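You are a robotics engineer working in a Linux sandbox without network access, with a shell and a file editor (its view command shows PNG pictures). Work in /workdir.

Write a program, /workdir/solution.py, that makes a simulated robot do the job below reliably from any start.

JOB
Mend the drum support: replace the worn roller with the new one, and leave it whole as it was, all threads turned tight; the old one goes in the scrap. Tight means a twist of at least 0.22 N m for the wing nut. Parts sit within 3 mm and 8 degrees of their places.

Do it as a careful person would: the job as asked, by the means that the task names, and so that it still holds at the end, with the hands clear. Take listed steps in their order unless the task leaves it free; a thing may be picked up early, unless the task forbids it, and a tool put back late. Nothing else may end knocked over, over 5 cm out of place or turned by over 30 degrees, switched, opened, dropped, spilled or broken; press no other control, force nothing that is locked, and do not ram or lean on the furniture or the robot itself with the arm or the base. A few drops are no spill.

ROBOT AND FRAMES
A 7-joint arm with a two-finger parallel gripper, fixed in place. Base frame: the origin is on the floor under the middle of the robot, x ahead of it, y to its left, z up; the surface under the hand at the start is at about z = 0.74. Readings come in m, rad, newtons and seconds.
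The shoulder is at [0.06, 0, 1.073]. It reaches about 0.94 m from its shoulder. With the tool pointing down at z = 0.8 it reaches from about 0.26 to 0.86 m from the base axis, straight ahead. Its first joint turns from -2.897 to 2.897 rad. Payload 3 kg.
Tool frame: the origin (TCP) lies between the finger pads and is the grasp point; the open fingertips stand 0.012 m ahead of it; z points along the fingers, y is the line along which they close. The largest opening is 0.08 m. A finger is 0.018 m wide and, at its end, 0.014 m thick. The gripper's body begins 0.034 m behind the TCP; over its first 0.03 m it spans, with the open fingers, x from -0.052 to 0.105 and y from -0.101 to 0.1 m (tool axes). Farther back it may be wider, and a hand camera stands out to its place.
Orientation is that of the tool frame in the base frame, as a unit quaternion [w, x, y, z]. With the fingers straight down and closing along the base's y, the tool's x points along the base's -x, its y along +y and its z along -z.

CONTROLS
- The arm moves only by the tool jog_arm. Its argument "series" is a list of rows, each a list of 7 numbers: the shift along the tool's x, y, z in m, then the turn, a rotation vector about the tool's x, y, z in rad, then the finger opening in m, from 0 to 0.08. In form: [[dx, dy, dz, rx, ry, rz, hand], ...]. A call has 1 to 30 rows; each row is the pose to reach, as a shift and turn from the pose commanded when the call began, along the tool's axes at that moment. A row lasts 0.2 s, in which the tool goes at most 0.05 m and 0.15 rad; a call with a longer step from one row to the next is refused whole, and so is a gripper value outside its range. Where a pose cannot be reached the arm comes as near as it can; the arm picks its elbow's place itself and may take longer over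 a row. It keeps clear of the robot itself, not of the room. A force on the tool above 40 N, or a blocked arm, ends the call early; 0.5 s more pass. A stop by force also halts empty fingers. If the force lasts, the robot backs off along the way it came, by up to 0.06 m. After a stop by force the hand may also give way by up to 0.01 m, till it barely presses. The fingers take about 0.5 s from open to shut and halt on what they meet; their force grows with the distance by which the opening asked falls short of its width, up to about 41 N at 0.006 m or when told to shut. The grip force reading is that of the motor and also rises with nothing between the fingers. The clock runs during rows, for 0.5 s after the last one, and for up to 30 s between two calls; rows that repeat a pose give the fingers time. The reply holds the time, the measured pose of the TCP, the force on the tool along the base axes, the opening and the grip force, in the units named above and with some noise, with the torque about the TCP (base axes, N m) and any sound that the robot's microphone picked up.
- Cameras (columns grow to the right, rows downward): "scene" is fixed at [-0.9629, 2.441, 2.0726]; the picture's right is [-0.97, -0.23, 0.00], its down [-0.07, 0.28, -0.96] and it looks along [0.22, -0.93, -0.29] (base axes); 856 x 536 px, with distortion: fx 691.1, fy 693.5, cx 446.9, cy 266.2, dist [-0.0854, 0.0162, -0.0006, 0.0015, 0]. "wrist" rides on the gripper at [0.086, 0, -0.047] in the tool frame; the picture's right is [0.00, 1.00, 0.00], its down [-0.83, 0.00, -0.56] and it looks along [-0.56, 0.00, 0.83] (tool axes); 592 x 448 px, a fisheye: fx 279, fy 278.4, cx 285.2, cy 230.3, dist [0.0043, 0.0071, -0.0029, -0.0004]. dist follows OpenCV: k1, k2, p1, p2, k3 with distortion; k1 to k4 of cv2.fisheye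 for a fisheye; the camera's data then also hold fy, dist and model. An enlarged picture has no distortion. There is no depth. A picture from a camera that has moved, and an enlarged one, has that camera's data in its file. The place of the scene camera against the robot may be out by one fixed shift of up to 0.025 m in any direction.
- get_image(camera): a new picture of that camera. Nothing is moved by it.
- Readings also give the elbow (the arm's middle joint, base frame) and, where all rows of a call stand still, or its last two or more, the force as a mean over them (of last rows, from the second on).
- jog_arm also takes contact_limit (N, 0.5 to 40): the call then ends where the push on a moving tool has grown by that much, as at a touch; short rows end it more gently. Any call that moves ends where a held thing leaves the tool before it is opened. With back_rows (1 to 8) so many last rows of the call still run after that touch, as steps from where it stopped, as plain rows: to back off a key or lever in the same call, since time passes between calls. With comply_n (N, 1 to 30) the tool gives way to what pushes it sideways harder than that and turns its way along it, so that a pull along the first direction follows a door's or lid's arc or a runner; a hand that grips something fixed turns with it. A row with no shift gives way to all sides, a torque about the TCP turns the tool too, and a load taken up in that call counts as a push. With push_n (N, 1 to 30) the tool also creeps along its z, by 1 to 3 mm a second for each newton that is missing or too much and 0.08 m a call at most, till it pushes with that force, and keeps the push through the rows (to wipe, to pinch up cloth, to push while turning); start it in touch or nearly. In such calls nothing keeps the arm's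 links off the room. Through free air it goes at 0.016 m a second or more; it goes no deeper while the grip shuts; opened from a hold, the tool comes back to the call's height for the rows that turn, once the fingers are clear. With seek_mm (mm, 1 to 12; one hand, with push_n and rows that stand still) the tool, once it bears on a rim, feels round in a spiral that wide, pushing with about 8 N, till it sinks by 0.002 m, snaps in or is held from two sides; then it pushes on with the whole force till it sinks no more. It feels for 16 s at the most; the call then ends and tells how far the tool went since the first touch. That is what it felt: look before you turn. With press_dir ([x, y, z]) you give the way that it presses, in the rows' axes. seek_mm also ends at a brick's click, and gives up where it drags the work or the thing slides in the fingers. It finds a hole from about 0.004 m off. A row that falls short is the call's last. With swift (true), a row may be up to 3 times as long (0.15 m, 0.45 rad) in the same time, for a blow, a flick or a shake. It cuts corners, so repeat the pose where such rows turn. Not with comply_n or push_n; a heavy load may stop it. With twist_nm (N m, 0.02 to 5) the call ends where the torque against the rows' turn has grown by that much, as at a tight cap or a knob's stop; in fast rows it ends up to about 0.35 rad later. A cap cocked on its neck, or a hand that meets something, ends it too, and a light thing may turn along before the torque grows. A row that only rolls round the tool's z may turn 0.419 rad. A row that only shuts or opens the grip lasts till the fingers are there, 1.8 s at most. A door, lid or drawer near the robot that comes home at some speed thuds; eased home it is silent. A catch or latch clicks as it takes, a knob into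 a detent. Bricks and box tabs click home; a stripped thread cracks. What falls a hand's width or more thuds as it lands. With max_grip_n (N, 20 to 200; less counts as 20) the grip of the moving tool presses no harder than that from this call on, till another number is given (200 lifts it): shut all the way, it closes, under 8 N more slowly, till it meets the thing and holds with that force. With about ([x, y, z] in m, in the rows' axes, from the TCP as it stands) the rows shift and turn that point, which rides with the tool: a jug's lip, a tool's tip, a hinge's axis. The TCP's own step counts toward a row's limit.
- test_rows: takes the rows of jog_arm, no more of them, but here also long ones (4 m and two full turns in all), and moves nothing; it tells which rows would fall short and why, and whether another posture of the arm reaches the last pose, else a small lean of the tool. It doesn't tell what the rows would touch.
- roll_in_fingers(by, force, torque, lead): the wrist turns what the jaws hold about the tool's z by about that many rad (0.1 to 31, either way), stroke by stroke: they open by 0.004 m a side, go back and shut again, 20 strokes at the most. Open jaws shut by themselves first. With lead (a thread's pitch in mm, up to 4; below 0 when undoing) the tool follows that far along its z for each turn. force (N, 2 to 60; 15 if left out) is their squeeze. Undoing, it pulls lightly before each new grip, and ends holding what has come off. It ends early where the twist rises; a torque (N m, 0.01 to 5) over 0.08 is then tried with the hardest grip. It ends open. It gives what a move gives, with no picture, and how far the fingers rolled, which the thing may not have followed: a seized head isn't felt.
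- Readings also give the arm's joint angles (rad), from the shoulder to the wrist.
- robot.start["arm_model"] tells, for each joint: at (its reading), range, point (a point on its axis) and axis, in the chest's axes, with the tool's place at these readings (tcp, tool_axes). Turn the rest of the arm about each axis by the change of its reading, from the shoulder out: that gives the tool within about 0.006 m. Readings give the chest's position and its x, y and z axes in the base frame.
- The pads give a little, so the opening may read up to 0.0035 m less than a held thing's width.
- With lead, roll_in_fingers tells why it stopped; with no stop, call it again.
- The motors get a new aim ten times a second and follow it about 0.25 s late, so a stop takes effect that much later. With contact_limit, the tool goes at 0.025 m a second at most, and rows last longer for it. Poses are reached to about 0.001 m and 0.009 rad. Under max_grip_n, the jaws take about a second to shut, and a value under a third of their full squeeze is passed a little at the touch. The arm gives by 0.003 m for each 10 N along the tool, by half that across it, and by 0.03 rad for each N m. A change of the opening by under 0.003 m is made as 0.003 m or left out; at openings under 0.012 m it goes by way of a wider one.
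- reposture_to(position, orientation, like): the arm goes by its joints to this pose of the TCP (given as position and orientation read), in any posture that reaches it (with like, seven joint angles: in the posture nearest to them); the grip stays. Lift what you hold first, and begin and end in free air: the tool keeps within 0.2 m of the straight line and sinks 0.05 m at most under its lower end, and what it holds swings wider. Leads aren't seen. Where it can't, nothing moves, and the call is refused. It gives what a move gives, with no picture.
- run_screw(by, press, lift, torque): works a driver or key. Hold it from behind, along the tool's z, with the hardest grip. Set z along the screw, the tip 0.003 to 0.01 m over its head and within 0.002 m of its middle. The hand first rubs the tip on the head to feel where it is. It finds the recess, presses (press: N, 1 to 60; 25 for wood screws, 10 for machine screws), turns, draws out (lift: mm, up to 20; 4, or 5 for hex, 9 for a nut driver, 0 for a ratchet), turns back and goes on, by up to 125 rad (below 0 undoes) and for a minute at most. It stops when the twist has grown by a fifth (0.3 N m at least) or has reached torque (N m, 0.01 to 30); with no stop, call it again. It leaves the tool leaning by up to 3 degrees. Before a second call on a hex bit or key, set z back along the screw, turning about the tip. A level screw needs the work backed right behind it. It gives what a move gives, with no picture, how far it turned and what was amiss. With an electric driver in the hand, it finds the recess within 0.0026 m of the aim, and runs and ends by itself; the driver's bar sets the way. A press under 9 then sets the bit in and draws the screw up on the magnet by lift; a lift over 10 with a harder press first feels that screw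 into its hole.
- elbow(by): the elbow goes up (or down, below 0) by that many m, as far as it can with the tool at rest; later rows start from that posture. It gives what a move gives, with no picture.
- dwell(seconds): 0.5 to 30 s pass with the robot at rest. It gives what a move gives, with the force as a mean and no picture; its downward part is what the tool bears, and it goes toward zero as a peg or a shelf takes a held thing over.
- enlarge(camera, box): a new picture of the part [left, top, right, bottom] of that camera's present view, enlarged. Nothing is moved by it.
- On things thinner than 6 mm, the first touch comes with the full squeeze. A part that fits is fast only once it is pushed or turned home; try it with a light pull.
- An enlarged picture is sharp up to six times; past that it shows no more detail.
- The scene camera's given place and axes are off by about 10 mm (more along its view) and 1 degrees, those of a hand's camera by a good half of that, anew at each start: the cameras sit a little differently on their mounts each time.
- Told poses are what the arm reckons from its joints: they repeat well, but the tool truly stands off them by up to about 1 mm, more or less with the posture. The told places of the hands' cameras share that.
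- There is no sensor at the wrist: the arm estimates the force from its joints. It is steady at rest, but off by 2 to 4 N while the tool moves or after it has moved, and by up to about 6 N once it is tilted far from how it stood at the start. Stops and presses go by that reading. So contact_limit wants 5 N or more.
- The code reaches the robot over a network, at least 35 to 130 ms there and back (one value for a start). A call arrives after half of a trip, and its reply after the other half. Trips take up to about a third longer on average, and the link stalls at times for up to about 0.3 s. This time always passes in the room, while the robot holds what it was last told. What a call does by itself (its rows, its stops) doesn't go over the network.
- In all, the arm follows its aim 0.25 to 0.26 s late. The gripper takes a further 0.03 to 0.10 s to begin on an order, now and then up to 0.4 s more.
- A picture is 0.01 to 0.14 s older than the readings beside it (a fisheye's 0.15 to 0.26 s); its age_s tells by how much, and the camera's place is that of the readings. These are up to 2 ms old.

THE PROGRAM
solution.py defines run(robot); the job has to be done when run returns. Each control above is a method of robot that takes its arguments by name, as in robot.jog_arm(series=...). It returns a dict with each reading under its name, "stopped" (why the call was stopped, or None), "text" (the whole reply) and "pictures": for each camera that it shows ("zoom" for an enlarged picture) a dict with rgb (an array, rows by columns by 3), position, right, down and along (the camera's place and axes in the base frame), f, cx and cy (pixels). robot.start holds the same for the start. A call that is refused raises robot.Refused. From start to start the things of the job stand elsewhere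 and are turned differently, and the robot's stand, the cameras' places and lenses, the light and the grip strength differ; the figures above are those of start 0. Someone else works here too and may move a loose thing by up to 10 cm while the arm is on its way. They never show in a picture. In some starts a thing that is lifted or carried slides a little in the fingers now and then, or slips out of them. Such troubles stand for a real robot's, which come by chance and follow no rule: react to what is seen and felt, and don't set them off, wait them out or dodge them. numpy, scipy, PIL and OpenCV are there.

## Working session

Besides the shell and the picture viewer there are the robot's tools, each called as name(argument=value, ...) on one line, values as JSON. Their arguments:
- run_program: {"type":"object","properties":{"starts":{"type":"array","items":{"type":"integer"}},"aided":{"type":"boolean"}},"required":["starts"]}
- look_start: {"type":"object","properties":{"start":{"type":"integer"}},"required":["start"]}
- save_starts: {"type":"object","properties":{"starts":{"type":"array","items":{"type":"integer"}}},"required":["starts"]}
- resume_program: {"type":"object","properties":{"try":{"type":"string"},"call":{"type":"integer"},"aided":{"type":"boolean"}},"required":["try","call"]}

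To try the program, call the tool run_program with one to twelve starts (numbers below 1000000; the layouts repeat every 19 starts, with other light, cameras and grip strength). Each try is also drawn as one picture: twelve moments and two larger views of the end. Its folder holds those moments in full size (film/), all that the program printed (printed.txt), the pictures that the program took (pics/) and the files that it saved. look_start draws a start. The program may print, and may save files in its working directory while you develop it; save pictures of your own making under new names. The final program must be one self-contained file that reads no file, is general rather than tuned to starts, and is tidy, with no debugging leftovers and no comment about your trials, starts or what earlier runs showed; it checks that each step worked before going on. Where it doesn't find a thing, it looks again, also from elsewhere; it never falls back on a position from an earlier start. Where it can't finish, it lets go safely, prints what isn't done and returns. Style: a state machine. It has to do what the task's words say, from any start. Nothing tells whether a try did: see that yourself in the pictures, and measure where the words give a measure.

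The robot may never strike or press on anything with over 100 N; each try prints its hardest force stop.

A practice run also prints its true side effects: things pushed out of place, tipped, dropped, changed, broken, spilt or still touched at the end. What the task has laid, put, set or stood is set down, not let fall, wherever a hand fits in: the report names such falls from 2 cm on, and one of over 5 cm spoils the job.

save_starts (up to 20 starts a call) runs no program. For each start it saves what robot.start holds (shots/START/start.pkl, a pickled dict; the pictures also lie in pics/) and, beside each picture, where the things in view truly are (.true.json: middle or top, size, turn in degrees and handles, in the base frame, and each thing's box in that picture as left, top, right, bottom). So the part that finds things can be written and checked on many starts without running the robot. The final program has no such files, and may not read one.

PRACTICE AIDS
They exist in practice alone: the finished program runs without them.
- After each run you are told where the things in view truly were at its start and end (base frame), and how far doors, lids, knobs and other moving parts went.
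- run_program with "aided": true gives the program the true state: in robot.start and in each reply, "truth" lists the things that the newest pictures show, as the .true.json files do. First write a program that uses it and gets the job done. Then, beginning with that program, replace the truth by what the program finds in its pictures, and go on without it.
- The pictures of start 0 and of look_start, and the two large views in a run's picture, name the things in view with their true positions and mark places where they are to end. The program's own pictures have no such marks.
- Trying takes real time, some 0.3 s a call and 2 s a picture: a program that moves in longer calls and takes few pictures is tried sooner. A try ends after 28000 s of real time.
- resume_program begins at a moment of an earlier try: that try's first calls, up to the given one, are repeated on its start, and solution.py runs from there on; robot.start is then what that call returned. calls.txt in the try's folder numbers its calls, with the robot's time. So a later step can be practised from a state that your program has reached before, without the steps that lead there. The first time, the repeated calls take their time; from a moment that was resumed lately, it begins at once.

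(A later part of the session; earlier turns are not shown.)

```bash
cd /workdir && cat src/6_job.py
```

```text
# ---------------------------------------------------------------- choosing how to hold and place

TIP_CLEARANCE = 2.8 * MM
PAD_WIDTH = 0.018
SLIDE = 0.025
UNSTEADY = (24 * DEG, 36 * DEG)
TOPPLING = 82 * DEG
STEEPEST_GRIP = 50  # degrees
LEANS = np.array([pose(turn=(0, pitch * DEG, 0)) @ pose(turn=(roll * DEG, 0, 0))
                  for pitch in range(-55, 56) for roll in (0, -18, 18)])
UPS = (DOWN @ LEANS)[:, 2, :3].T


def hand_depth(gap, ups):
    """How low the hand, or its camera with some margin, reaches along these upward directions of the tool frame."""
    return np.minimum((hand(round(gap / MM)).corners @ ups).min(0), (CAMERA_BOX.corners @ ups).min(0) - 5 * MM)


@dataclass
class Grip:
    """The tool's pose in the frame of a part, and the part's width there.

    In a regular grip the part can go onto the shaft. With a slide it is not gripped, but shifted
    that far under the shut fingers.
    """
    shape: Shape
    tool: np.ndarray
    width: float
    opening: float
    regular: bool = True
    slide: np.ndarray = None

    @property
    def level_pitch(self):
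        """The tool's pitch at which the part is most nearly upright."""
        up = self.tool[2, :3]
        return math.atan2(up[0], -up[2])

    @property
    def straddles(self):
        """Whether the open fingers stand clear of the part."""
        fingers = hand(round(self.opening / MM)).points
        return self.shape.distance(apply(self.tool, fingers[fingers[:, 2] > 0])).min() > 0

    def standing(self):
        """A cost for the tilt and the fall with which the part is best stood down, and the tool's lean for it.

        A part that cannot be brought near enough to upright to settle that way is laid down flat.
        """
        depths = (apply(inv(self.tool), self.shape.corners) @ UPS).min(0)
        falls = np.maximum(0, depths - hand_depth(self.opening, UPS))
        tilts = np.arccos(np.clip(self.tool[2, :3] @ UPS, -1, 1))
        costs = np.where(tilts < TOPPLING, 5 * tilts, 20 - tilts) + np.interp(tilts, UNSTEADY, (0, 3))
        costs += falls / (3 * MM) + 2 * abs(UPS[1])
        return costs.min(), LEANS[costs.argmin()]

    def carrying(self, place, heading, lean):
        """The tool pose that has the part's middle over the place, and the part or the hand down on it."""
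        tool = tool_pose((0, 0, 0), heading) @ lean
        part = tool @ inv(self.tool)
        low = min(lowest(self.shape, part), hand_depth(self.opening, tool[2, :3]))
        return shifted(tool, place - apply(part, self.shape.middle) * (1, 1, 0) - low * UP)


def awkwardness(scene, part, tool, grip):
    """A cost for coming down to this pose and working the fingers; infinite if that cannot be done."""
    bodies = hand_at(tool, grip.opening)
    if not reachable(tool) or min(lowest(shape, T) for shape, T in bodies) < TABLE - MM:
        return math.inf
    passed = [(tool, grip.opening, 0.6 * MM), (tool, grip.width, 0.6 * MM)]
    passed += [(backed(tool, back), grip.opening, 2 * MM) for back in (0.003, 0.015, 0.035)]
    if grip.slide is not None:
        passed += [(shifted(tool, grip.slide * share), 0, 2 * MM) for share in (0.5, 1)]
    room = math.inf
    for T, opening, needed in passed:
        gap = clearance(hand_at(T, opening), scene.others(part))
        if gap < needed:
            return math.inf
        room = min(room, gap)
    return 1.5 * max(0.0, 1 - room / 0.01) + 15 * scene.table.overlap(bodies)


def easiest(scene, part, options):
    """Of the (cost, tool pose, grip, result) options, the result that is cheapest with its awkwardness."""
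    best, least = None, math.inf
    options = [(cost + 0.3 * abs(wrist_turn(tool)), tool, *rest) for cost, tool, *rest in options]
    for cost, tool, grip, result in sorted(options, key=lambda option: option[0]):
        if cost >= least:
            break
        cost += awkwardness(scene, part, tool, grip)
        if cost < least:
            best, least = result, cost
    return best


def regular_grips(part, floor):
    """The ways to take an upright part by its holds so that it can go onto the shaft."""
    for hold, side in itertools.product(part.holds, (1, -1)):
        closing = side * part.pose[:3, :3] @ hold.closing
        tips = apply(part.pose, np.multiply(hold.middle, MM))
        tips[2] = max(tips[2], floor + TIP_CLEARANCE)
        tool = tool_pose(tips + FINGERTIPS * UP, math.atan2(closing[1], closing[0]) - 90 * DEG)
        grip = Grip(part.shape, inv(part.pose) @ tool, hold.width, min(WIDEST, hold.width + 0.02))
        at_seat = [reachable(T @ grip.tool) for T in part.seats()]
        if any(at_seat):
            cost = 0.8 * (not at_seat[0] and part.shape is not ROLLER) + 0.02 * math.hypot(*hold.middle[:2])
            yield cost, tool, grip, grip


def pinch(points):
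    """The pads' hold on these points of the tool frame: its shakiness, middle and width, and the opening needed."""
    within = np.minimum(PAD_WIDTH / 2 - abs(points[:, 0]), FINGERTIPS - points[:, 2])
    sure, maybe = within > 1.2 * MM, within > -1.2 * MM
    width = np.ptp(points[sure, 1]) if sure.any() else 0
    if width < 3 * MM:
        return None
    middle = points[sure, 1].min() + width / 2
    opening = 2 * abs(points[within > -2.5 * MM, 1] - middle).max() + 0.008
    left, right = (sure & (outward > outward[maybe].max() - 0.4 * MM) for outward in (-points[:, 1], points[:, 1]))
    if not (left.any() and right.any()):
        return None
    skew = cdist(points[left, ::2], points[right, ::2]).min()
    bite = min(within[left].sum(), within[right].sum())
    return min(0.7 * skew / MM, 6) + 2 / (1 + bite / (6 * MM)) + (width < 0.006), middle, width, opening


def makeshift_grips(part, floor, tried):
    """The ways to pinch a part however it lies, to take it to a free place and stand it up there."""
    points = apply(part.pose, part.shape.points)
    axis = min(part.pose[:3, :2].T, key=lambda axis: abs(axis[2]))
    for turn, pitch in itertools.product(range(0, 360, 10), (0, -10, 10, -20, 20, 35, STEEPEST_GRIP)):
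        heading = math.atan2(axis[1], axis[0]) + turn * DEG
        central = backed(tool_pose(part.middle, heading, pitch * DEG), FINGERTIPS)
        central = shifted(central, (floor - lowest(hand(0), central)) * UP)
        if not reachable(central):
            continue
        local = apply(inv(central), points)
        for along, rise in itertools.product(np.linspace(-1, 1, 15), (0.8, 4.6, 8.5, 13, 19)):
            shift = along * part.shape.radius * spun(heading)[:3, 0] + rise * MM * UP
            hold = pinch(local - shift @ central[:3, :3])
            if hold and hold[-1] < WIDEST - 2 * MM:
                shakiness, middle, width, opening = hold
                tool = shifted(central, shift) @ pose((0, middle, 0))
                grip = Grip(part.shape, inv(part.pose) @ tool, width, opening, regular=False)
                if grip.straddles:
                    cost = shakiness + grip.standing()[0] + abs(pitch * DEG) + 0.4 * abs(along)
                    yield cost + sum(abs(width - earlier.width) < 2 * MM for earlier in tried), tool, grip, grip


def parkings(grip, lean, places):
    """The places and headings for standing a held part down.

    One that stays overturned has to lie so that the hand can next lean steeply to its far end.
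    """
    overturned = tilt_of(DOWN @ lean @ inv(grip.tool)) > TOPPLING
    for (rank, place), turn in itertools.product(enumerate(places), range(-90, 91, 45)):
        heading = bearing(place) + turn * DEG
        if overturned:
            tool = tool_pose(apply(flat(place, heading), (grip.shape.radius, 0, 0.016)), heading, STEEPEST_GRIP * DEG)
        else:
            tool = grip.carrying(place, heading, lean)
        yield 0.05 * rank, tool, grip, (place, heading)


def slides(part, others):
    """The ways to press on a cramped part with shut fingers and shift it to where it has more room."""
    walls = [(RIMS if shape is PLATE else shape, T) for shape, T in others]

    def room(shift):
        return min(0.02, clearance([(part.shape, shifted(part.pose, shift))], walls))

    now = room(np.zeros(3))
    ways = [SLIDE * level(angle) for angle in range(0, 360, 30)]
    gains = [(room(way) - now, way) for way in ways if min(room(way / 4), room(way / 2)) > now - MM]
    ways = sorted((entry for entry in gains if entry[0] > 5 * MM), key=lambda entry: -entry[0])[:3]
    points = apply(part.pose, part.shape.points)
    spots = grid(part.middle, np.linspace(-1, 1, 9) * (part.shape.radius + 4 * MM)).reshape(-1, 3)
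    for heading, spot in itertools.product(np.arange(0, 360, 30) * DEG, spots):
        within = ((PAD_WIDTH / 2, 0.014) - abs(apply(inv(flat(spot, heading)), points)[:, :2])).min(1)
        top = points[within > -1.5 * MM, 2].max(initial=TABLE)
        touched = points[(within > 3 * MM) & (points[:, 2] > top - MM)]
        for gain, way in ways if len(touched) > 4 else ():
            tool = tool_pose((*spot[:2], top + FINGERTIPS), heading)
            grip = Grip(part.shape, inv(part.pose) @ tool, 0, 0, regular=False, slide=way)
            yield 10 / len(touched) + 100 * (apart(touched.mean(0), part.middle) - gain), tool, grip, grip


# ---------------------------------------------------------------- the state machine

THREAD_PITCH = 1 * MM
THREAD_LENGTH = 6 * MM
TIGHTENING_TURN = 34 * DEG
TIGHT_TWIST = 0.42
STROKE = (-80 * DEG, 100 * DEG)
PAST_WINGS = 0.05
DETOUR = 0.09
TRIES = 16


class State(Enum):
    SURVEY = auto()
    MEASURE = auto()
    NEXT_STEP = auto()
    CHECK = auto()
    REVIEW = auto()
    INSPECT = auto()
    PICK = auto()
    SLIDE = auto()
    UNSCREW = auto()
    LIFT = auto()
    PARK = auto()
    SCRAP = auto()
    SEAT = auto()
    SNAP = auto()
    TIGHTEN = auto()
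    RELEASE = auto()
    FINISH = auto()
    END = auto()


class Job:
    """Each state is the method of its name, which returns the next state."""

    def __init__(self, robot):
        self.robot = robot
        self.arm = Arm(robot)
        self.camera = Camera(self.arm)
        self.scene = scene = Scene(self.camera)
        self.steps = [(scene.nut, State.PARK), (scene.brace, State.PARK), (scene.clip, State.PARK),
                      (scene.worn, State.SCRAP), (scene.new, State.SEAT), (scene.clip, State.SEAT),
                      (scene.brace, State.SEAT), (scene.nut, State.SEAT), (scene.worn, State.SCRAP),
                      (scene.nut, State.INSPECT)]
        self.headings = [22 * DEG, -25 * DEG, 70 * DEG, 10 * DEG]
        self.grip = self.sound_nut_yaw = None
        self.tried, self.mishaps = [], 0

    @property
    def part(self):
        return self.steps[0][0]

    @property
    def goal(self):
        return self.steps[0][1]

    def run(self):
        state = State.SURVEY
        try:
            while state is not State.END:
                try:
                    state = getattr(self, state.name.lower())()
                except Mishap as mishap:
                    state = self.recover(mishap)
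        except (GiveUp, Mishap, self.robot.Refused) as reason:
            self.give_up(reason)

    def survey(self):
        while self.headings:
            if self.scene.find_support(self.headings.pop(0)):
                return State.MEASURE
        raise GiveUp("the drum support with its worn roller cannot be found")

    def measure(self):
        scene = self.scene
        if not scene.measure_station():
            return State.SURVEY
        scene.locate(scene.tray)
        scene.locate(scene.new)
        self.sound_nut_yaw = scene.sound_nut_yaw()
        scene.turn_to(scene.worn_side)
        return State.NEXT_STEP

    def next_step(self):
        if not self.steps:
            return State.FINISH
        self.tried, self.mishaps = [], 0
        if self.goal is State.PARK:
            self.scene.map_table()
        return State.INSPECT if self.goal is State.INSPECT else State.CHECK

    def inspect(self):
        """The sound station's wing nut has to be tightened again if something has knocked it round."""
        self.part.fast = abs(wrap(self.scene.sound_nut_yaw() - self.sound_nut_yaw, math.pi)) < 3 * DEG
        if not self.part.fast:
            print("other wing nut: it has been turned")
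        return State.CHECK

    def check(self):
        """Looks where the step's part is: the step is done, or the part has to be picked up."""
        scene, part = self.scene, self.part
        scene.locate(part)
        if self.goal is State.SCRAP and not scene.seated(part):
            scene.locate(scene.tray)
        if part.seat is None:
            part.seat = part.pose if scene.seated(part) else scene.station @ SEATS[part.shape]
        if {State.PARK: scene.on_table, State.SCRAP: scene.in_tray}.get(self.goal, scene.fitted)(part):
            self.steps.pop(0)
            return State.NEXT_STEP
        if len(self.tried) >= TRIES:
            raise GiveUp(f"the {part.name} will not go where it should")
        return State.PICK

    def review(self):
        """Finds the other loose things anew, as one of them may have come into the way."""
        for thing in self.scene.things:
            if not (thing is self.part or self.scene.seated(thing)):
                self.scene.locate(thing)
        self.scene.map_table()
        return State.CHECK

    def choose_grip(self, threaded):
        """A regular grip, a makeshift one or a slide; once gripping has gone wrong, making room comes first."""
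        scene, part = self.scene, self.part
        floor = highest(BRACE, scene.brace.pose) if threaded else max(TABLE, lowest(part.shape, part.pose))
        kinds = [makeshift_grips(part, floor, self.tried)]
        if threaded or tilt_of(part.pose) < 4 * DEG:
            kinds.insert(0, regular_grips(part, floor))
        if scene.post_through(part) is None:
            first = self.mishaps > 1 and all(grip.slide is None for grip in self.tried[-1:])
            kinds.insert(0 if first else len(kinds), slides(part, scene.others(part)))
        for options in kinds:
            grip = easiest(scene, part, options)
            if grip:
                return grip
        raise GiveUp(f"the hand cannot get at the {part.name}")

    def pick(self):
        arm, scene, part = self.arm, self.scene, self.part
        threaded = part is scene.nut and scene.on_stud(part)
        self.grip = grip = self.choose_grip(threaded)
        self.tried.append(grip)
        arm.opening = grip.opening
        arm.travel(backed(part.pose @ grip.tool, 0.035))
        if not scene.seated(part):
            view = self.camera.take(part.middle, part.shape.radius + 0.02)
            found = scene.matches(part, view, [part.pose], 0.006, MM, 2, standing=True, least=GOOD_SHARE)
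            if found:
                part.pose = part.like(found[0][1], part.pose)
            elif scene.on_table(part):
                raise Mishap("it is not where it was")
        tool = part.pose @ grip.tool
        arm.settle(backed(tool, 0.022 if grip.regular else 0.03))
        if arm.lower(tool) > 2.5 * MM:
            raise Obstructed("the fingers have landed on something")
        if grip.slide is not None:
            return State.SLIDE
        arm.ease()
        arm.shut_fingers()
        if arm.gap < EMPTY or grip.regular and abs(arm.gap + 1.5 * MM - grip.width) > 4.5 * MM:
            raise Mishap("the fingers have not closed on it properly")
        if not threaded:
            return State.LIFT
        return State.TIGHTEN if self.goal is State.INSPECT else State.UNSCREW

    def slide(self):
        arm, part = self.arm, self.part
        arm.press(8)
        arm.move(shifted(arm.aim, self.grip.slide), step=2 * MM, push_n=8)
        part.pose = shifted(part.pose, self.grip.slide)
        arm.move(shifted(arm.aim, 0.03 * UP), step=0.01)
        return State.CHECK

    def stroke_ends(self):
        return np.add(STROKE, bearing(self.scene.station[:3, 3]))

    def regrip_nut(self, heading, height):
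        arm = self.arm
        arm.set_fingers(PAST_WINGS)
        arm.move(at_height(arm.aim, height + 5 * MM))
        arm.roll(heading)
        arm.settle(tool_pose((*self.scene.station[:2, 3], height), heading))
        arm.shut_fingers()
        if arm.gap < 0.007:
            raise Mishap("it is not on the stud")

    def unscrew(self):
        """Turns the nut by half turns till it follows a light pull."""
        arm, nut = self.arm, self.part
        first, last = self.stroke_ends()
        height, seat = arm.aim[2, 3], (self.scene.station @ SEATS[NUT])[2, 3]
        risen = nut.pose[2, 3] - seat
        while risen < THREAD_LENGTH - 1.5 * MM or not arm.comes_up():
            if risen > THREAD_LENGTH + 4 * MM:
                raise Mishap("it does not come off")
            risen += (last - lean_and_heading(arm.aim)[1]) / (2 * math.pi) * THREAD_PITCH
            arm.roll(last)
            self.regrip_nut(first, height)
        self.grip.tool = shifted(self.grip.tool, (nut.pose[2, 3] - seat - THREAD_LENGTH) * UP)
        return State.LIFT

    def lift(self):
        arm, part = self.arm, self.part
        arm.holding = part.lost = True
        part.fast = part.shape not in (CLIP, NUT)
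        if self.grip.regular:
            arm.move(shifted(arm.aim, 0.02 * UP), step=3 * MM)
            return self.goal
        post = self.scene.post_through(part)
        if post is None:
            arm.move(shifted(arm.aim, self.way_out()), step=3 * MM)
        else:
            face = part.pose[:3, 2] * np.sign(part.pose[2, 2])
            arm.move(pose(post, swing(face, UP)) @ shifted(arm.aim, -post), step=MM, turn_step=0.04)
            arm.move(shifted(arm.aim, 0.02 * UP), step=3 * MM)
        return State.PARK

    def way_out(self):
        """The shift, straight up or slanted, that lifts a fallen part best clear of what is beside it."""
        bodies = [(self.part.shape, self.part.pose)] + hand_at(self.arm.aim, self.grip.width)
        others = self.scene.others(self.part)

        def room(way):
            return min(clearance([(shape, shifted(T, way * share)) for shape, T in bodies], others)
                       for share in (0.25, 0.5, 0.75, 1))

        ways = [0.02 * UP + out * level(angle) for out in (0.012, 0.03) for angle in range(0, 360, 45)]
        return 0.02 * UP if room(0.02 * UP) > -0.5 * MM else max(ways, key=room)

    def carry(self, tool):
        """Takes the held part to this tool pose: round the other station, and just clear of what is on the way."""
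        arm, shape, other_station = self.arm, self.part.shape, self.scene.other_station
        gaps = [apart(point, other_station[:3, 3]) for point in np.linspace(arm.pose[:3, 3], tool[:3, 3], 20)]
        if min(gaps) < DETOUR / 2 and min(gaps[0], gaps[-1]) > DETOUR + 0.02:
            beside = apply(other_station, (-DETOUR, 0, CLEAR_HEIGHT - TABLE))
            arm.travel(shifted(arm.aim, beside - arm.aim[:3, 3]))
        way = np.linspace(arm.pose[:3, 3], tool[:3, 3], 20)
        tops = [highest(other, T) for other, T in self.scene.others() if other is not PLATE
                and min(apart(point, apply(T, other.middle)) for point in way) < other.radius + 0.07]
        hang = max(T[2, 3] - lowest(shape, T @ inv(self.grip.tool)) for T in (arm.pose, tool))
        arm.travel(tool, max([TABLE + 0.035] + tops) + 0.008 + max(hang, 0.015))

    def see_grip(self):
        """Measures how the part sits in the fingers now."""
        arm, part = self.arm, self.part
        view = self.camera.take(apply(arm.pose @ inv(self.grip.tool), part.shape.middle), part.shape.radius + 0.012)
        held = arm.pose @ inv(self.grip.tool)
        spread = [2 * MM] * 3 + [3 * DEG] * 3
        fits = [refine([view], part.alone, shifted(held, -sunk * UP), spread) for sunk in (0, 4 * MM, 8 * MM)]
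        T, share = max(fits, key=lambda f: f[1])
        if share > 0.45:
            self.grip.tool = inv(T) @ arm.pose

    def set_down(self, tool):
        """Lowers the held part till it rests; tells whether that was where the tool pose has it."""
        arm = self.arm
        arm.settle(shifted(tool, 0.012 * UP))
        if arm.lower(shifted(tool, -6 * MM * UP)) < 0.014:
            return True
        arm.move(shifted(arm.aim, 0.03 * UP))
        return False

    def park(self):
        """Stands the part on a free place, as upright as the hand can lean."""
        scene, part, grip = self.scene, self.part, self.grip
        places = scene.free_places(part)
        while len(places):
            lean = grip.standing()[1]
            choice = easiest(scene, part, parkings(grip, lean, places[:80:2]))
            if choice is None:
                places = places[80:]
                continue
            self.carry(shifted(grip.carrying(*choice, lean), 0.025 * UP))
            self.see_grip()
            if 4 * DEG < tilt_of(inv(lean) @ grip.standing()[1]) < 25 * DEG:
                lean = grip.standing()[1]
            if self.set_down(grip.carrying(*choice, lean)):
                return State.RELEASE
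            places = places[np.linalg.norm(places - choice[0], axis=1) > 0.09]
        raise GiveUp(f"there is no room to put the {part.name} down")

    def tool_in_tray(self):
        grip, tray = replace(self.grip, opening=self.grip.width + 0.008), self.scene.tray.pose
        options = []
        for x, y, turn, pitch in itertools.product((0, -0.02, 0.02), (0, -0.02, 0.02), range(0, 360, 45),
                                                   (0, -4, -8, -12, -18)):
            lean = pose(turn=(0, pitch * DEG, 0))
            tool = grip.carrying(apply(tray, (x, y, 0.004)), yaw_of(tray) + turn * DEG, lean)
            options.append((10 * math.hypot(x, y) - 0.06 * pitch, tool, grip, tool))
        tool = easiest(self.scene, self.part, options)
        if tool is None:
            raise GiveUp("the hand cannot get into the scrap tray")
        return tool

    def scrap(self):
        scene, tray = self.scene, self.scene.tray
        self.carry(at_height(self.tool_in_tray(), CLEAR_HEIGHT))
        view = self.camera.take()
        view.fingers.append((ROLLER, self.arm.pose @ inv(self.grip.tool)))
        found = scene.matches(tray, view, tray.resting(tray.middle, [TABLE]), 0.12, 2 * MM, 5)
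        if found:
            scene.note(tray, found[0][1])
        else:
            scene.locate(tray)
        tool = self.tool_in_tray()
        self.carry(shifted(tool, 0.04 * UP))
        return State.RELEASE if self.set_down(tool) else State.PARK

    def seat_pose(self):
        """Where the part is to go onto the shaft: as it was, or else turned so that it looks the same."""
        scene, part, grip = self.scene, self.part, self.grip
        options = []
        for rank, T in enumerate(part.seats()):
            if part is scene.nut:
                T = T @ flat(THREAD_LENGTH * UP, TIGHTENING_TURN)
                cost = 5 * (wrist_turn(T @ grip.tool) < 10 * DEG)
            else:
                cost = 2 * (rank > 0 and part is not scene.new)
            options.append((cost, T @ grip.tool, grip, T))
        return easiest(scene, part, options)

    def seat(self):
        """Slides the part down the shaft, feeling for the way where it catches."""
        arm, part, grip = self.arm, self.part, self.grip
        place = self.seat_pose()
        if place is None:
            return State.PARK
        over_stud = (highest(POSTS, self.scene.station) + 0.008 - place[2, 3]) * UP
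        self.carry(shifted(place @ grip.tool, over_stud))
        if part.shape is ROLLER:
            place = flat(place[:3, 3], yaw_of(arm.pose @ inv(grip.tool)))
        self.see_grip()
        if abs(grip.level_pitch) > 7 * DEG:
            return State.PARK
        tool = tool_pose((0, 0, 0), lean_and_heading(place @ grip.tool)[1])
        tool = shifted(tool, place[:3, 3] - (tool @ inv(grip.tool))[:3, 3])
        arm.settle(shifted(tool, over_stud))
        arm.lower(shifted(tool, -3 * MM * UP))
        for _ in range(4):
            if arm.pose[2, 3] - tool[2, 3] < 3 * MM:
                return {CLIP: State.SNAP, NUT: State.TIGHTEN}.get(part.shape, State.RELEASE)
            arm.press(10, seek_mm=3)
        raise Mishap("it does not go onto the shaft")

    def snap(self):
        """Presses the clip into its groove."""
        arm = self.arm
        arm.press(29)
        heard = "snap" in arm.text
        arm.ease()
        if not heard and arm.comes_up():
            raise Mishap("it has not snapped in")
        self.part.fast = True
        return State.RELEASE

    def is_tight(self):
        """Turns on in small steps while the nut resists; tells whether it came to the full twist."""
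        arm, twists = self.arm, []
        while wrist_turn(arm.aim) > WRIST_RANGE[0] + 6 * DEG:
            arm.roll(lean_and_heading(arm.aim)[1] - 6 * DEG)
            twists.append(arm.resisting_twist())
            if sum(twists[-2:]) / 2 > TIGHT_TWIST and len(twists) > 1:
                return True
            if len(twists) > 2 and max(twists[-2:]) < 0.15:
                break
        return False

    def tighten(self):
        """Runs the nut down by half turns till it is tight."""
        arm, nut = self.arm, self.part
        first, _ = self.stroke_ends()
        height = highest(BRACE, self.scene.brace.pose) + TIP_CLEARANCE + FINGERTIPS
        for stroke in range(20):
            while not arm.roll(first, 0.2, twist_nm=0.45):
                if self.is_tight():
                    nut.fast = True
                    return State.RELEASE
                if lean_and_heading(arm.aim)[1] < first:
                    break
            if stroke == 0 and arm.comes_up():
                arm.holding = True
                raise Mishap("it has not caught the thread")
            nut.pose, nut.lost = self.scene.station @ SEATS[NUT], False
            self.regrip_nut(lean_and_heading(arm.aim)[1] + math.pi, height)
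        raise Mishap("it does not get tight")

    def release(self):
        arm, part = self.arm, self.part
        arm.ease()
        if arm.holding:
            part.pose, part.lost = arm.pose @ inv(self.grip.tool), False
            if tilt_of(part.pose) > 10 * DEG:
                self.scene.lose(part, part.pose)
        arm.set_fingers(min(WIDEST, self.grip.width + 0.01))
        arm.move(shifted(arm.aim, 0.03 * UP), step=0.01)
        return State.CHECK

    def finish(self):
        self.withdraw()
        print("The new roller is fitted and made fast; the worn one is in the scrap tray.")
        return State.END

    def withdraw(self):
        self.arm.move(at_height(self.arm.aim, max(self.arm.aim[2, 3], TABLE + 0.28)))

    def recover(self, mishap):
        """Frees the hand after a mishap: a part that is still held is stood down and taken anew."""
        arm = self.arm
        if not self.steps:
            raise GiveUp(mishap)
        print(f"{self.part.name}: {mishap}")
        self.mishaps += 1
        if self.mishaps > TRIES:
            raise GiveUp(f"too much has gone wrong with the {self.part.name}")
        if self.sound_nut_yaw is None:
            return State.SURVEY
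        if arm.holding:
            arm.ease()
            return State.PARK
        if self.part.lost and self.grip:
            self.scene.lose(self.part, arm.pose @ inv(self.grip.tool))
        arm.set_fingers(max(arm.opening, self.grip.opening if self.grip else 0))
        return State.REVIEW if isinstance(mishap, Obstructed) else State.CHECK

    def give_up(self, reason):
        """Lets go of what is held on the first thing below, and says what is left to do."""
        arm = self.arm
        try:
            if arm.holding:
                arm.lower(at_height(arm.aim, TABLE))
                arm.ease()
            arm.set_fingers(max(arm.opening, min(WIDEST, arm.gap + 0.01)))
            self.withdraw()
        except (Mishap, self.robot.Refused) as trouble:
            print(f"Could not withdraw: {trouble}")
        doing = {State.PARK: "taking off the", State.SCRAP: "scrapping the", State.SEAT: "fitting the",
                 State.INSPECT: "checking the other"}
        left = dict.fromkeys(f"{doing[goal]} {part.name}" for part, goal in self.steps)
        print(f"Stopped, as {reason}. Not done: {'; '.join(left) or 'moving the hand clear'}.")


def run(robot):
    Job(robot).run()
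```

```bash
cd /workdir && cat src/5_scene.py
```

```text
# ---------------------------------------------------------------- what is where

SUPPORT = [(PLATE, np.eye(4))] + [(shape, at @ SEATS[shape]) for at in STATIONS for shape in (ROLLER, BRACE)]
STACK = [(POSTS, np.eye(4)), (ROLLER, SEATS[ROLLER]), (BRACE, SEATS[BRACE])]
STACK_LEVELS = [0.012, 0.024, 0.036, 0.045, 0.053, 0.062]
MEASURING_LOOKS = [(0, 0.17, 0.07), (90, 0.15, 0.03), (90, 0.11, 0.13), (0, 0.11, 0.13), (-90, 0.15, 0.03),
                   (-90, 0.11, 0.11)]


def distinct(peaks, count):
    """The first poses of a search that differ from each other."""
    poses = []
    for _, T in peaks:
        if all(np.linalg.norm(T[:3, 3] - other[:3, 3]) > 0.008 or (T[:3, :3] * other[:3, :3]).sum() < 2.8
               for other in poses):
            poses.append(T)
            if len(poses) == count:
                break
    return poses


def warmth(view, shape, T, others):
    """How much redder than green the picture is just within the edges of a shape."""
    points = np.vstack([shape.middle, shape.points[view.edges(shape, T, others)]])
    red, green, _ = sample(view.rgb, view.project(apply(T, 0.9 * points + 0.1 * shape.middle))[None])[0].T + 10.0
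    return float(np.median((red - green) / (red + green)))


class Scene:
    """Finds the support and the loose things, and keeps what is known of them."""

    def __init__(self, camera):
        self.camera = camera
        self.worn, self.new = roller("worn roller", (0.07, 1)), roller("new roller", (-1, 0.07))
        self.clip, self.brace, self.nut, self.tray = clip(), brace(), wing_nut(), scrap_tray()
        self.things = [self.worn, self.new, self.clip, self.brace, self.nut, self.tray]
        self.plate = self.station = self.other_station = self.table = self.first_view = None
        self.worn_side, self.neutral = 0, 0.0
        self.fixed = []

    def others(self, thing=None):
        """All known shapes but this thing's, with their poses."""
        return self.fixed + [(other.shape, other.pose) for other in self.things if not (other is thing or other.lost)]

    def look(self, target, turn, height, back, radius=None):
        tool = self.camera.stand(target, turn, height, back)
        if self.table is not None:
            tool = shifted(tool, self.table.overlap(hand_at(tool, WIDEST)) * UP)
        self.camera.arm.travel(tool)
        return self.camera.take(target, radius)

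    def overlook(self, plate):
        return self.look(plate[:3, 3], 0, 0.38, 0.23)

    def find_support(self, heading):
        """Looks for the support on this heading, and for the side on which its roller is worn."""
        way = spun(heading)[:3, 0]
        self.camera.arm.travel(tool_pose(0.55 * way + 1.08 * UP, heading, -0.3))
        turns = [spun(yaw * DEG) for yaw in range(0, 360, 3)]
        starts = [shifted(T, 0.6 * way + TABLE * UP) for T in turns]
        for guess in distinct(search(self.camera.take(), SUPPORT, starts, 0.42, 0.005), 3):
            view = self.look(guess[:3, 3], 0, 0.36, 0.12)
            for T in distinct(search(view, SUPPORT, [shifted(T, guess[:3, 3]) for T in turns], 0.2, 0.003), 1):
                view = self.camera.take(T[:3, 3], 0.18)
                T, share = refine([view], SUPPORT, T, ROUGH, (), (8, 6, 4, 2, 1))
                braces = [(BRACE, T @ at @ SEATS[BRACE]) for at in STATIONS]
                warm = [warmth(view, ROLLER, T @ at @ SEATS[ROLLER], braces) for at in STATIONS]
                if share > FAIR_SHARE and abs(warm[0] - warm[1]) > 0.04:
                    self.worn_side, self.neutral = int(np.argmax(warm)), min(warm)
                    self.station = flat(at_height(T, TABLE)[:3, 3], yaw_of(T)) @ STATIONS[self.worn_side]
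                    return True
        return False

    def measure_station(self):
        """Measures the worn roller's station and the camera's mounting together, from several sides."""
        middle = np.array([0.015, 0, 0.05])
        rough = np.array([*apply(self.station, middle)[:2], 0, 0, 0])
        views, seen = [], []
        rows, values = [np.hstack([np.zeros((3, 2)), np.diag([0.3, 0.3, 0.1])])], [np.zeros(3)]
        for turn, height, back in MEASURING_LOOKS:
            target = np.array([*rough[:2], TABLE + middle[2]])
            view = self.look(target, turn * DEG, height, back, 0.065)
            starts = [flat(target - view.told[:3, :3] @ rough[2:] + rise * UP, yaw_of(self.station) + yaw * DEG)
                      @ pose(-middle) for rise in (0, -0.008, 0.008, -0.018, 0.018) for yaw in (-3, 0, 3)]
            fits = [refine([view], STACK, T, ROUGH, (), (4, 2.5, 1.5, 0.8))
                    for T in distinct(search(view, STACK, starts, 0.03, MM), 4)]
            T, share = max(fits, key=lambda f: f[1], default=(None, 0))
            if share > GOOD_SHARE:
                views.append(view)
                seen.append(T)
                rows.append(np.hstack([np.eye(3)[:, :2], -view.told[:3, :3]]))
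                values.append(apply(T, middle) - target[2] * UP)
                rough = np.linalg.lstsq(np.vstack(rows), np.concatenate(values), rcond=None)[0]
        if len(views) < 4:
            return False
        yaw = np.angle(sum(np.exp(1j * yaw_of(T)) for T in seen))

        def station(x):
            return flat(np.array([*rough[:2], TABLE]) + x[6:9], yaw + x[9]) @ pose(-middle * (1, 1, 0))

        def layout(x):
            for view in views:
                view.error = pose(rough[2:] + x[:3], x[3:6])
            return [(shape, station(x) @ T) for shape, T in STACK]

        x, shares = fit(views, layout, [5 * MM] * 3 + [0.7 * DEG] * 3 + [5 * MM, 5 * MM, 0.3 * MM, 2 * DEG],
                        (), (3, 2.5, 1.5, 0.8, 0.5))
        if np.median(shares) < 0.45:
            return False
        self.camera.error = pose(rough[2:] + x[:3], x[3:6])
        self.plate = station(x) @ inv(STATIONS[self.worn_side])
        self.worn.pose, self.worn.lost = station(x) @ SEATS[ROLLER], False
        self.turn_to(self.worn_side)
        return True

    def turn_to(self, side):
        """Makes this side's station the place of work, and its clip, brace and nut the ones that are meant."""
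        self.station, self.other_station = self.plate @ STATIONS[side], self.plate @ STATIONS[1 - side]
        self.fixed = [(PLATE, self.plate), (POSTS, self.station), (POSTS, self.other_station),
                      (ROLLER, self.plate @ STATIONS[1 - self.worn_side] @ SEATS[ROLLER])]
        for part in (self.clip, self.brace, self.nut):
            part.pose, part.lost = self.station @ SEATS[part.shape], False
            self.fixed.append((part.shape, self.other_station @ SEATS[part.shape]))

    def sound_nut_yaw(self):
        """Turns to the station with the sound roller and measures how its wing nut stands."""
        self.turn_to(1 - self.worn_side)
        self.locate(self.nut)
        return yaw_of(self.nut.pose)

    def map_table(self):
        view = self.overlook(self.plate)
        self.table = TableMap(view, self.plate, self.others())
        self.first_view = self.first_view or view
        return view

    def look_for(self, thing, *where):
        view = self.look(*where)
        if thing.lost:
            view.ignore(self.others(thing))
        return view

    def solids(self, thing):
        """The other shapes that neither pass through the thing, nor bear it, nor may lie in it."""
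        others = self.fixed if thing is self.tray else self.others(thing)
        return [(shape, T) for shape, T in others if shape not in (POSTS, PLATE, TRAY)]

    def plausible(self, thing, view, T):
        """Whether the thing's colour is right, and the place is near and not that of something else."""
        solids = self.solids(thing)
        return (thing.warmth[0] < warmth(view, thing.shape, T, self.others(thing)) - self.neutral < thing.warmth[1]
                and self.table.room(T[:3, 3]) > -thing.shape.radius - 0.01 and apart(T[:3, 3], SHOULDER) < 0.9
                and all(apart(T[:3, 3], where[:3, 3]) > 0.02 for shape, where in solids if shape is thing.shape)
                and clearance([(thing.shape, T)], solids) > -4 * MM)

    def borne(self, thing, T):
        """Whether the thing would rest on the table or on something known."""
        height = lowest(thing.shape, T) - TABLE
        return abs(height) < 4 * MM or height > 0 and clearance([(thing.shape, T)], self.others(thing)) < 3 * MM

    def matches(self, thing, view, starts, radius, cell, tries, standing=False, least=FAIR_SHARE):
        """(share, pose) of the places at which the thing fits the view, the best first."""
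        others = self.others(thing)
        spread = STANDING if standing or thing is self.tray else LOOSE
        peaks = search(view, thing.alone, starts, radius, cell, others if radius < 0.02 else ())[:3000]
        middles = np.array([apply(T, thing.shape.middle) for _, T in peaks]).reshape(-1, 3)
        in_sight = ~hidden(middles, view.eye, self.solids(thing))
        found = []
        for T in distinct(itertools.compress(peaks, in_sight), tries):
            T, share = refine([view], thing.alone, T, spread, others, (max(2.5, 2 * cell / MM), 2, 1.2, 0.6))
            if share > least and self.plausible(thing, view, T):
                found.append((share, T))
        return sorted(found, key=lambda f: -f[0])

    def confirm(self, thing, guess):
        """The share of the thing's edges found in close looks near the guess, and its pose.

        A part has to fit two looks at once, which tells its height; the tray stands on the table.
        """
        middle, radius = apply(guess, thing.shape.middle), thing.shape.radius + 0.025
        height = max(0.15, 2.2 * thing.shape.radius)
        turns = thing.yaws(thing.rests[0][1] * DEG) if tilt_of(guess) < 10 * DEG else (-0.15, 0, 0.15)
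        starts = [turned(guess, yaw * UP) for yaw in turns]
        others = self.others(thing)
        views, best, most = [], None, 0
        for turn, back in ((0, 0.05), (90 * DEG, 0.08), (-90 * DEG, 0.08)):
            view = self.look_for(thing, middle, turn, height * (0.85 if turn else 1), back, radius)
            for first, T in views:
                sight = unit(apply(T, thing.shape.middle) - first.eye)
                deeper = [shifted(T, sight * depth * MM) for depth in range(-18, 19, 3)]
                for T in distinct(search(view, thing.alone, deeper, 2 * MM, MM, others), 2):
                    T, share = refine([first, view], thing.alone, T, LOOSE, others, (3, 2, 1.2, 0.8, 0.5))
                    if 0.3 < share < 0.75 and tilt_of(T) > 3 * DEG:
                        T, share = polish([first, view], thing.alone, T, share, others)
                    if share > most and self.borne(thing, T):
                        best, most = T, share
            if most > thing.enough:
                break
            found = self.matches(thing, view, starts, 0.015, MM, 5)[:1]
            if found and thing is self.tray:
                return found[0]
            views += [(view, T) for _, T in found]
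            if turn and not views:
                break
        return most, best

    def look_round(self, thing, place, reach, turn=0.0):
        """Poses at which the thing may lie within reach of a place, on the table or up on the shaft."""
        view = self.look_for(thing, place, turn, 0.13 + reach, 0.04, reach + thing.shape.radius + 0.01)
        shaft, close = self.station[:3, 3], reach < 0.08
        found = self.matches(thing, view, thing.resting(place, [TABLE + 2 * MM], close), reach, MM, 60)
        if apart(place, shaft) < reach + 0.03:
            starts = thing.resting(shaft, np.add(STACK_LEVELS, TABLE)) + thing.resting(shaft, [TABLE + 0.03], close)
            found += self.matches(thing, view, starts, 0.05, MM, 30)
        return distinct(sorted(found, key=lambda f: -f[0]), 2)

    def changed_spots(self, view, near):
        """Places where the table looks other than at first, the plainest and nearest first."""
        loose = [(thing.shape, thing.pose) for thing in self.things if not (thing.lost or thing is self.tray)]
        spots = changes(self.first_view, view, self.plate[:3, 3], loose)
        spots.sort(key=lambda spot: -spot[0] / (0.15 + apart(spot[1], near)))
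        return [place for _, place in spots if self.table.room(place) > -0.04]

    def sightings(self, thing):
        """Poses at which the thing may lie: where it is expected, where the table has changed, or anywhere."""
        if thing.pose is not None:
            yield thing.pose
        thing.lost = True
        view = self.map_table()
        last = self.station[:3, 3] if thing.pose is None else np.array([*thing.middle[:2], TABLE])
        spots = [] if thing.pose is None else self.changed_spots(view, last)
        for turn in (0, 90 * DEG, -90 * DEG, 180 * DEG):
            for place in spots[:2 if turn else 4]:
                yield from self.look_round(thing, place, 1.2 * thing.shape.radius, turn)
            if not turn:
                anywhere = thing.resting(self.plate[:3, 3], [TABLE])
                yield from distinct(self.matches(thing, view, anywhere, 0.45, 3 * MM, 40), 3)
            yield from self.look_round(thing, last, 0.07, turn)
        places = grid(last, np.arange(-2, 3) * 0.16).reshape(-1, 3)
        for place in sorted(places, key=lambda place: apart(place, last)):
            if self.table.room(place) > -0.02 and 0.25 < apart(place, SHOULDER) < 0.85:
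                yield from self.look_round(thing, place, 0.1, 70 * DEG)

    def locate(self, thing):
        """Finds the thing; the more sightings there have been, the less is asked of the best one."""
        best, most = None, FAIR_SHARE
        for count, guess in enumerate(self.sightings(thing)):
            share, T = self.confirm(thing, guess)
            if share > most:
                best, most = T, share
            if best is not None and most > thing.enough - 0.01 * count:
                break
        if best is None:
            raise GiveUp(f"the {thing.name} cannot be found")
        searched = thing.lost
        self.note(thing, best)
        if searched:
            self.map_table()

    def note(self, thing, T):
        """Takes a measured pose over; a thing seen on its seat or flat on the table is put exactly there."""
        if thing.pose is not None:
            T = thing.like(T, thing.pose)
        thing.pose, thing.lost = T, False
        if self.seated(thing):
            seat = self.station @ SEATS[thing.shape]
            thing.pose = seat if thing is self.brace else flat(seat[:3, 3], yaw_of(T))
        elif self.on_table(thing):
            thing.pose = at_height(levelled(T), TABLE)

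    def lose(self, part, T):
        """Expects a part that has left the fingers at T to be back on the shaft, or upright on the table below."""
        seat = (self.station @ SEATS[part.shape])[:3, 3]
        place = seat if apart(T[:3, 3], seat) < 0.05 else (*T[:2, 3], TABLE)
        part.pose, part.lost = flat(place, yaw_of(levelled(T))), True

    def seated(self, part):
        return (part.shape in SEATS and tilt_of(part.pose) < 6 * DEG
                and np.linalg.norm(part.pose[:3, 3] - (self.station @ SEATS[part.shape])[:3, 3]) < 2.8 * MM)

    def fitted(self, part):
        return self.seated(part) and part.fast

    def on_table(self, thing):
        return (tilt_of(thing.pose) < 6 * DEG and abs(thing.pose[2, 3] - TABLE) < 3 * MM
                and clearance([(thing.shape, shifted(thing.pose, -2 * MM * UP))], self.others(thing)) > 0)

    def in_tray(self, part):
        middle = apply(inv(self.tray.pose), part.middle)
        return abs(middle[:2]).max() < 0.05 and lowest(part.shape, part.pose) < TABLE + 0.008

    def on_stud(self, part):
        return apart(part.pose[:3, 3], self.station[:3, 3]) < 4 * MM and tilt_of(part.pose) < 12 * DEG

    def post_through(self, part):
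        """The middle of the hole by which the part hangs on a post, if it does."""
        tops = apply(self.station, [(0, 0, 0.066), (0.05, 0, 0.058)])
        holes = apply(part.pose, [(x, 0, MM) for x in ((-0.025, 0.025) if part is self.brace else (0,))])
        return next((hole for hole in holes for top in tops if apart(hole, top) < 3 * MM and hole[2] < top[2]), None)

    def free_places(self, part):
        """Places on the bare table with room to stand a part, the handiest first."""
        places = grid(self.station[:3, 3], np.arange(-0.4, 0.4, 0.02)).reshape(-1, 3)
        out = np.linalg.norm(places[:, :2] - SHOULDER[:2], axis=1)
        free = (self.table.room(places) > 0.07) & (out > 0.36) & (out < 0.72)
        for shape, T in self.others(part):
            free &= shape.distance(apply(inv(T), places + 2 * MM * UP)) > 0.07
        effort = np.linalg.norm(places - self.station[:3, 3], axis=1) + 0.5 * out
        return places[free][np.argsort(effort[free])]
```

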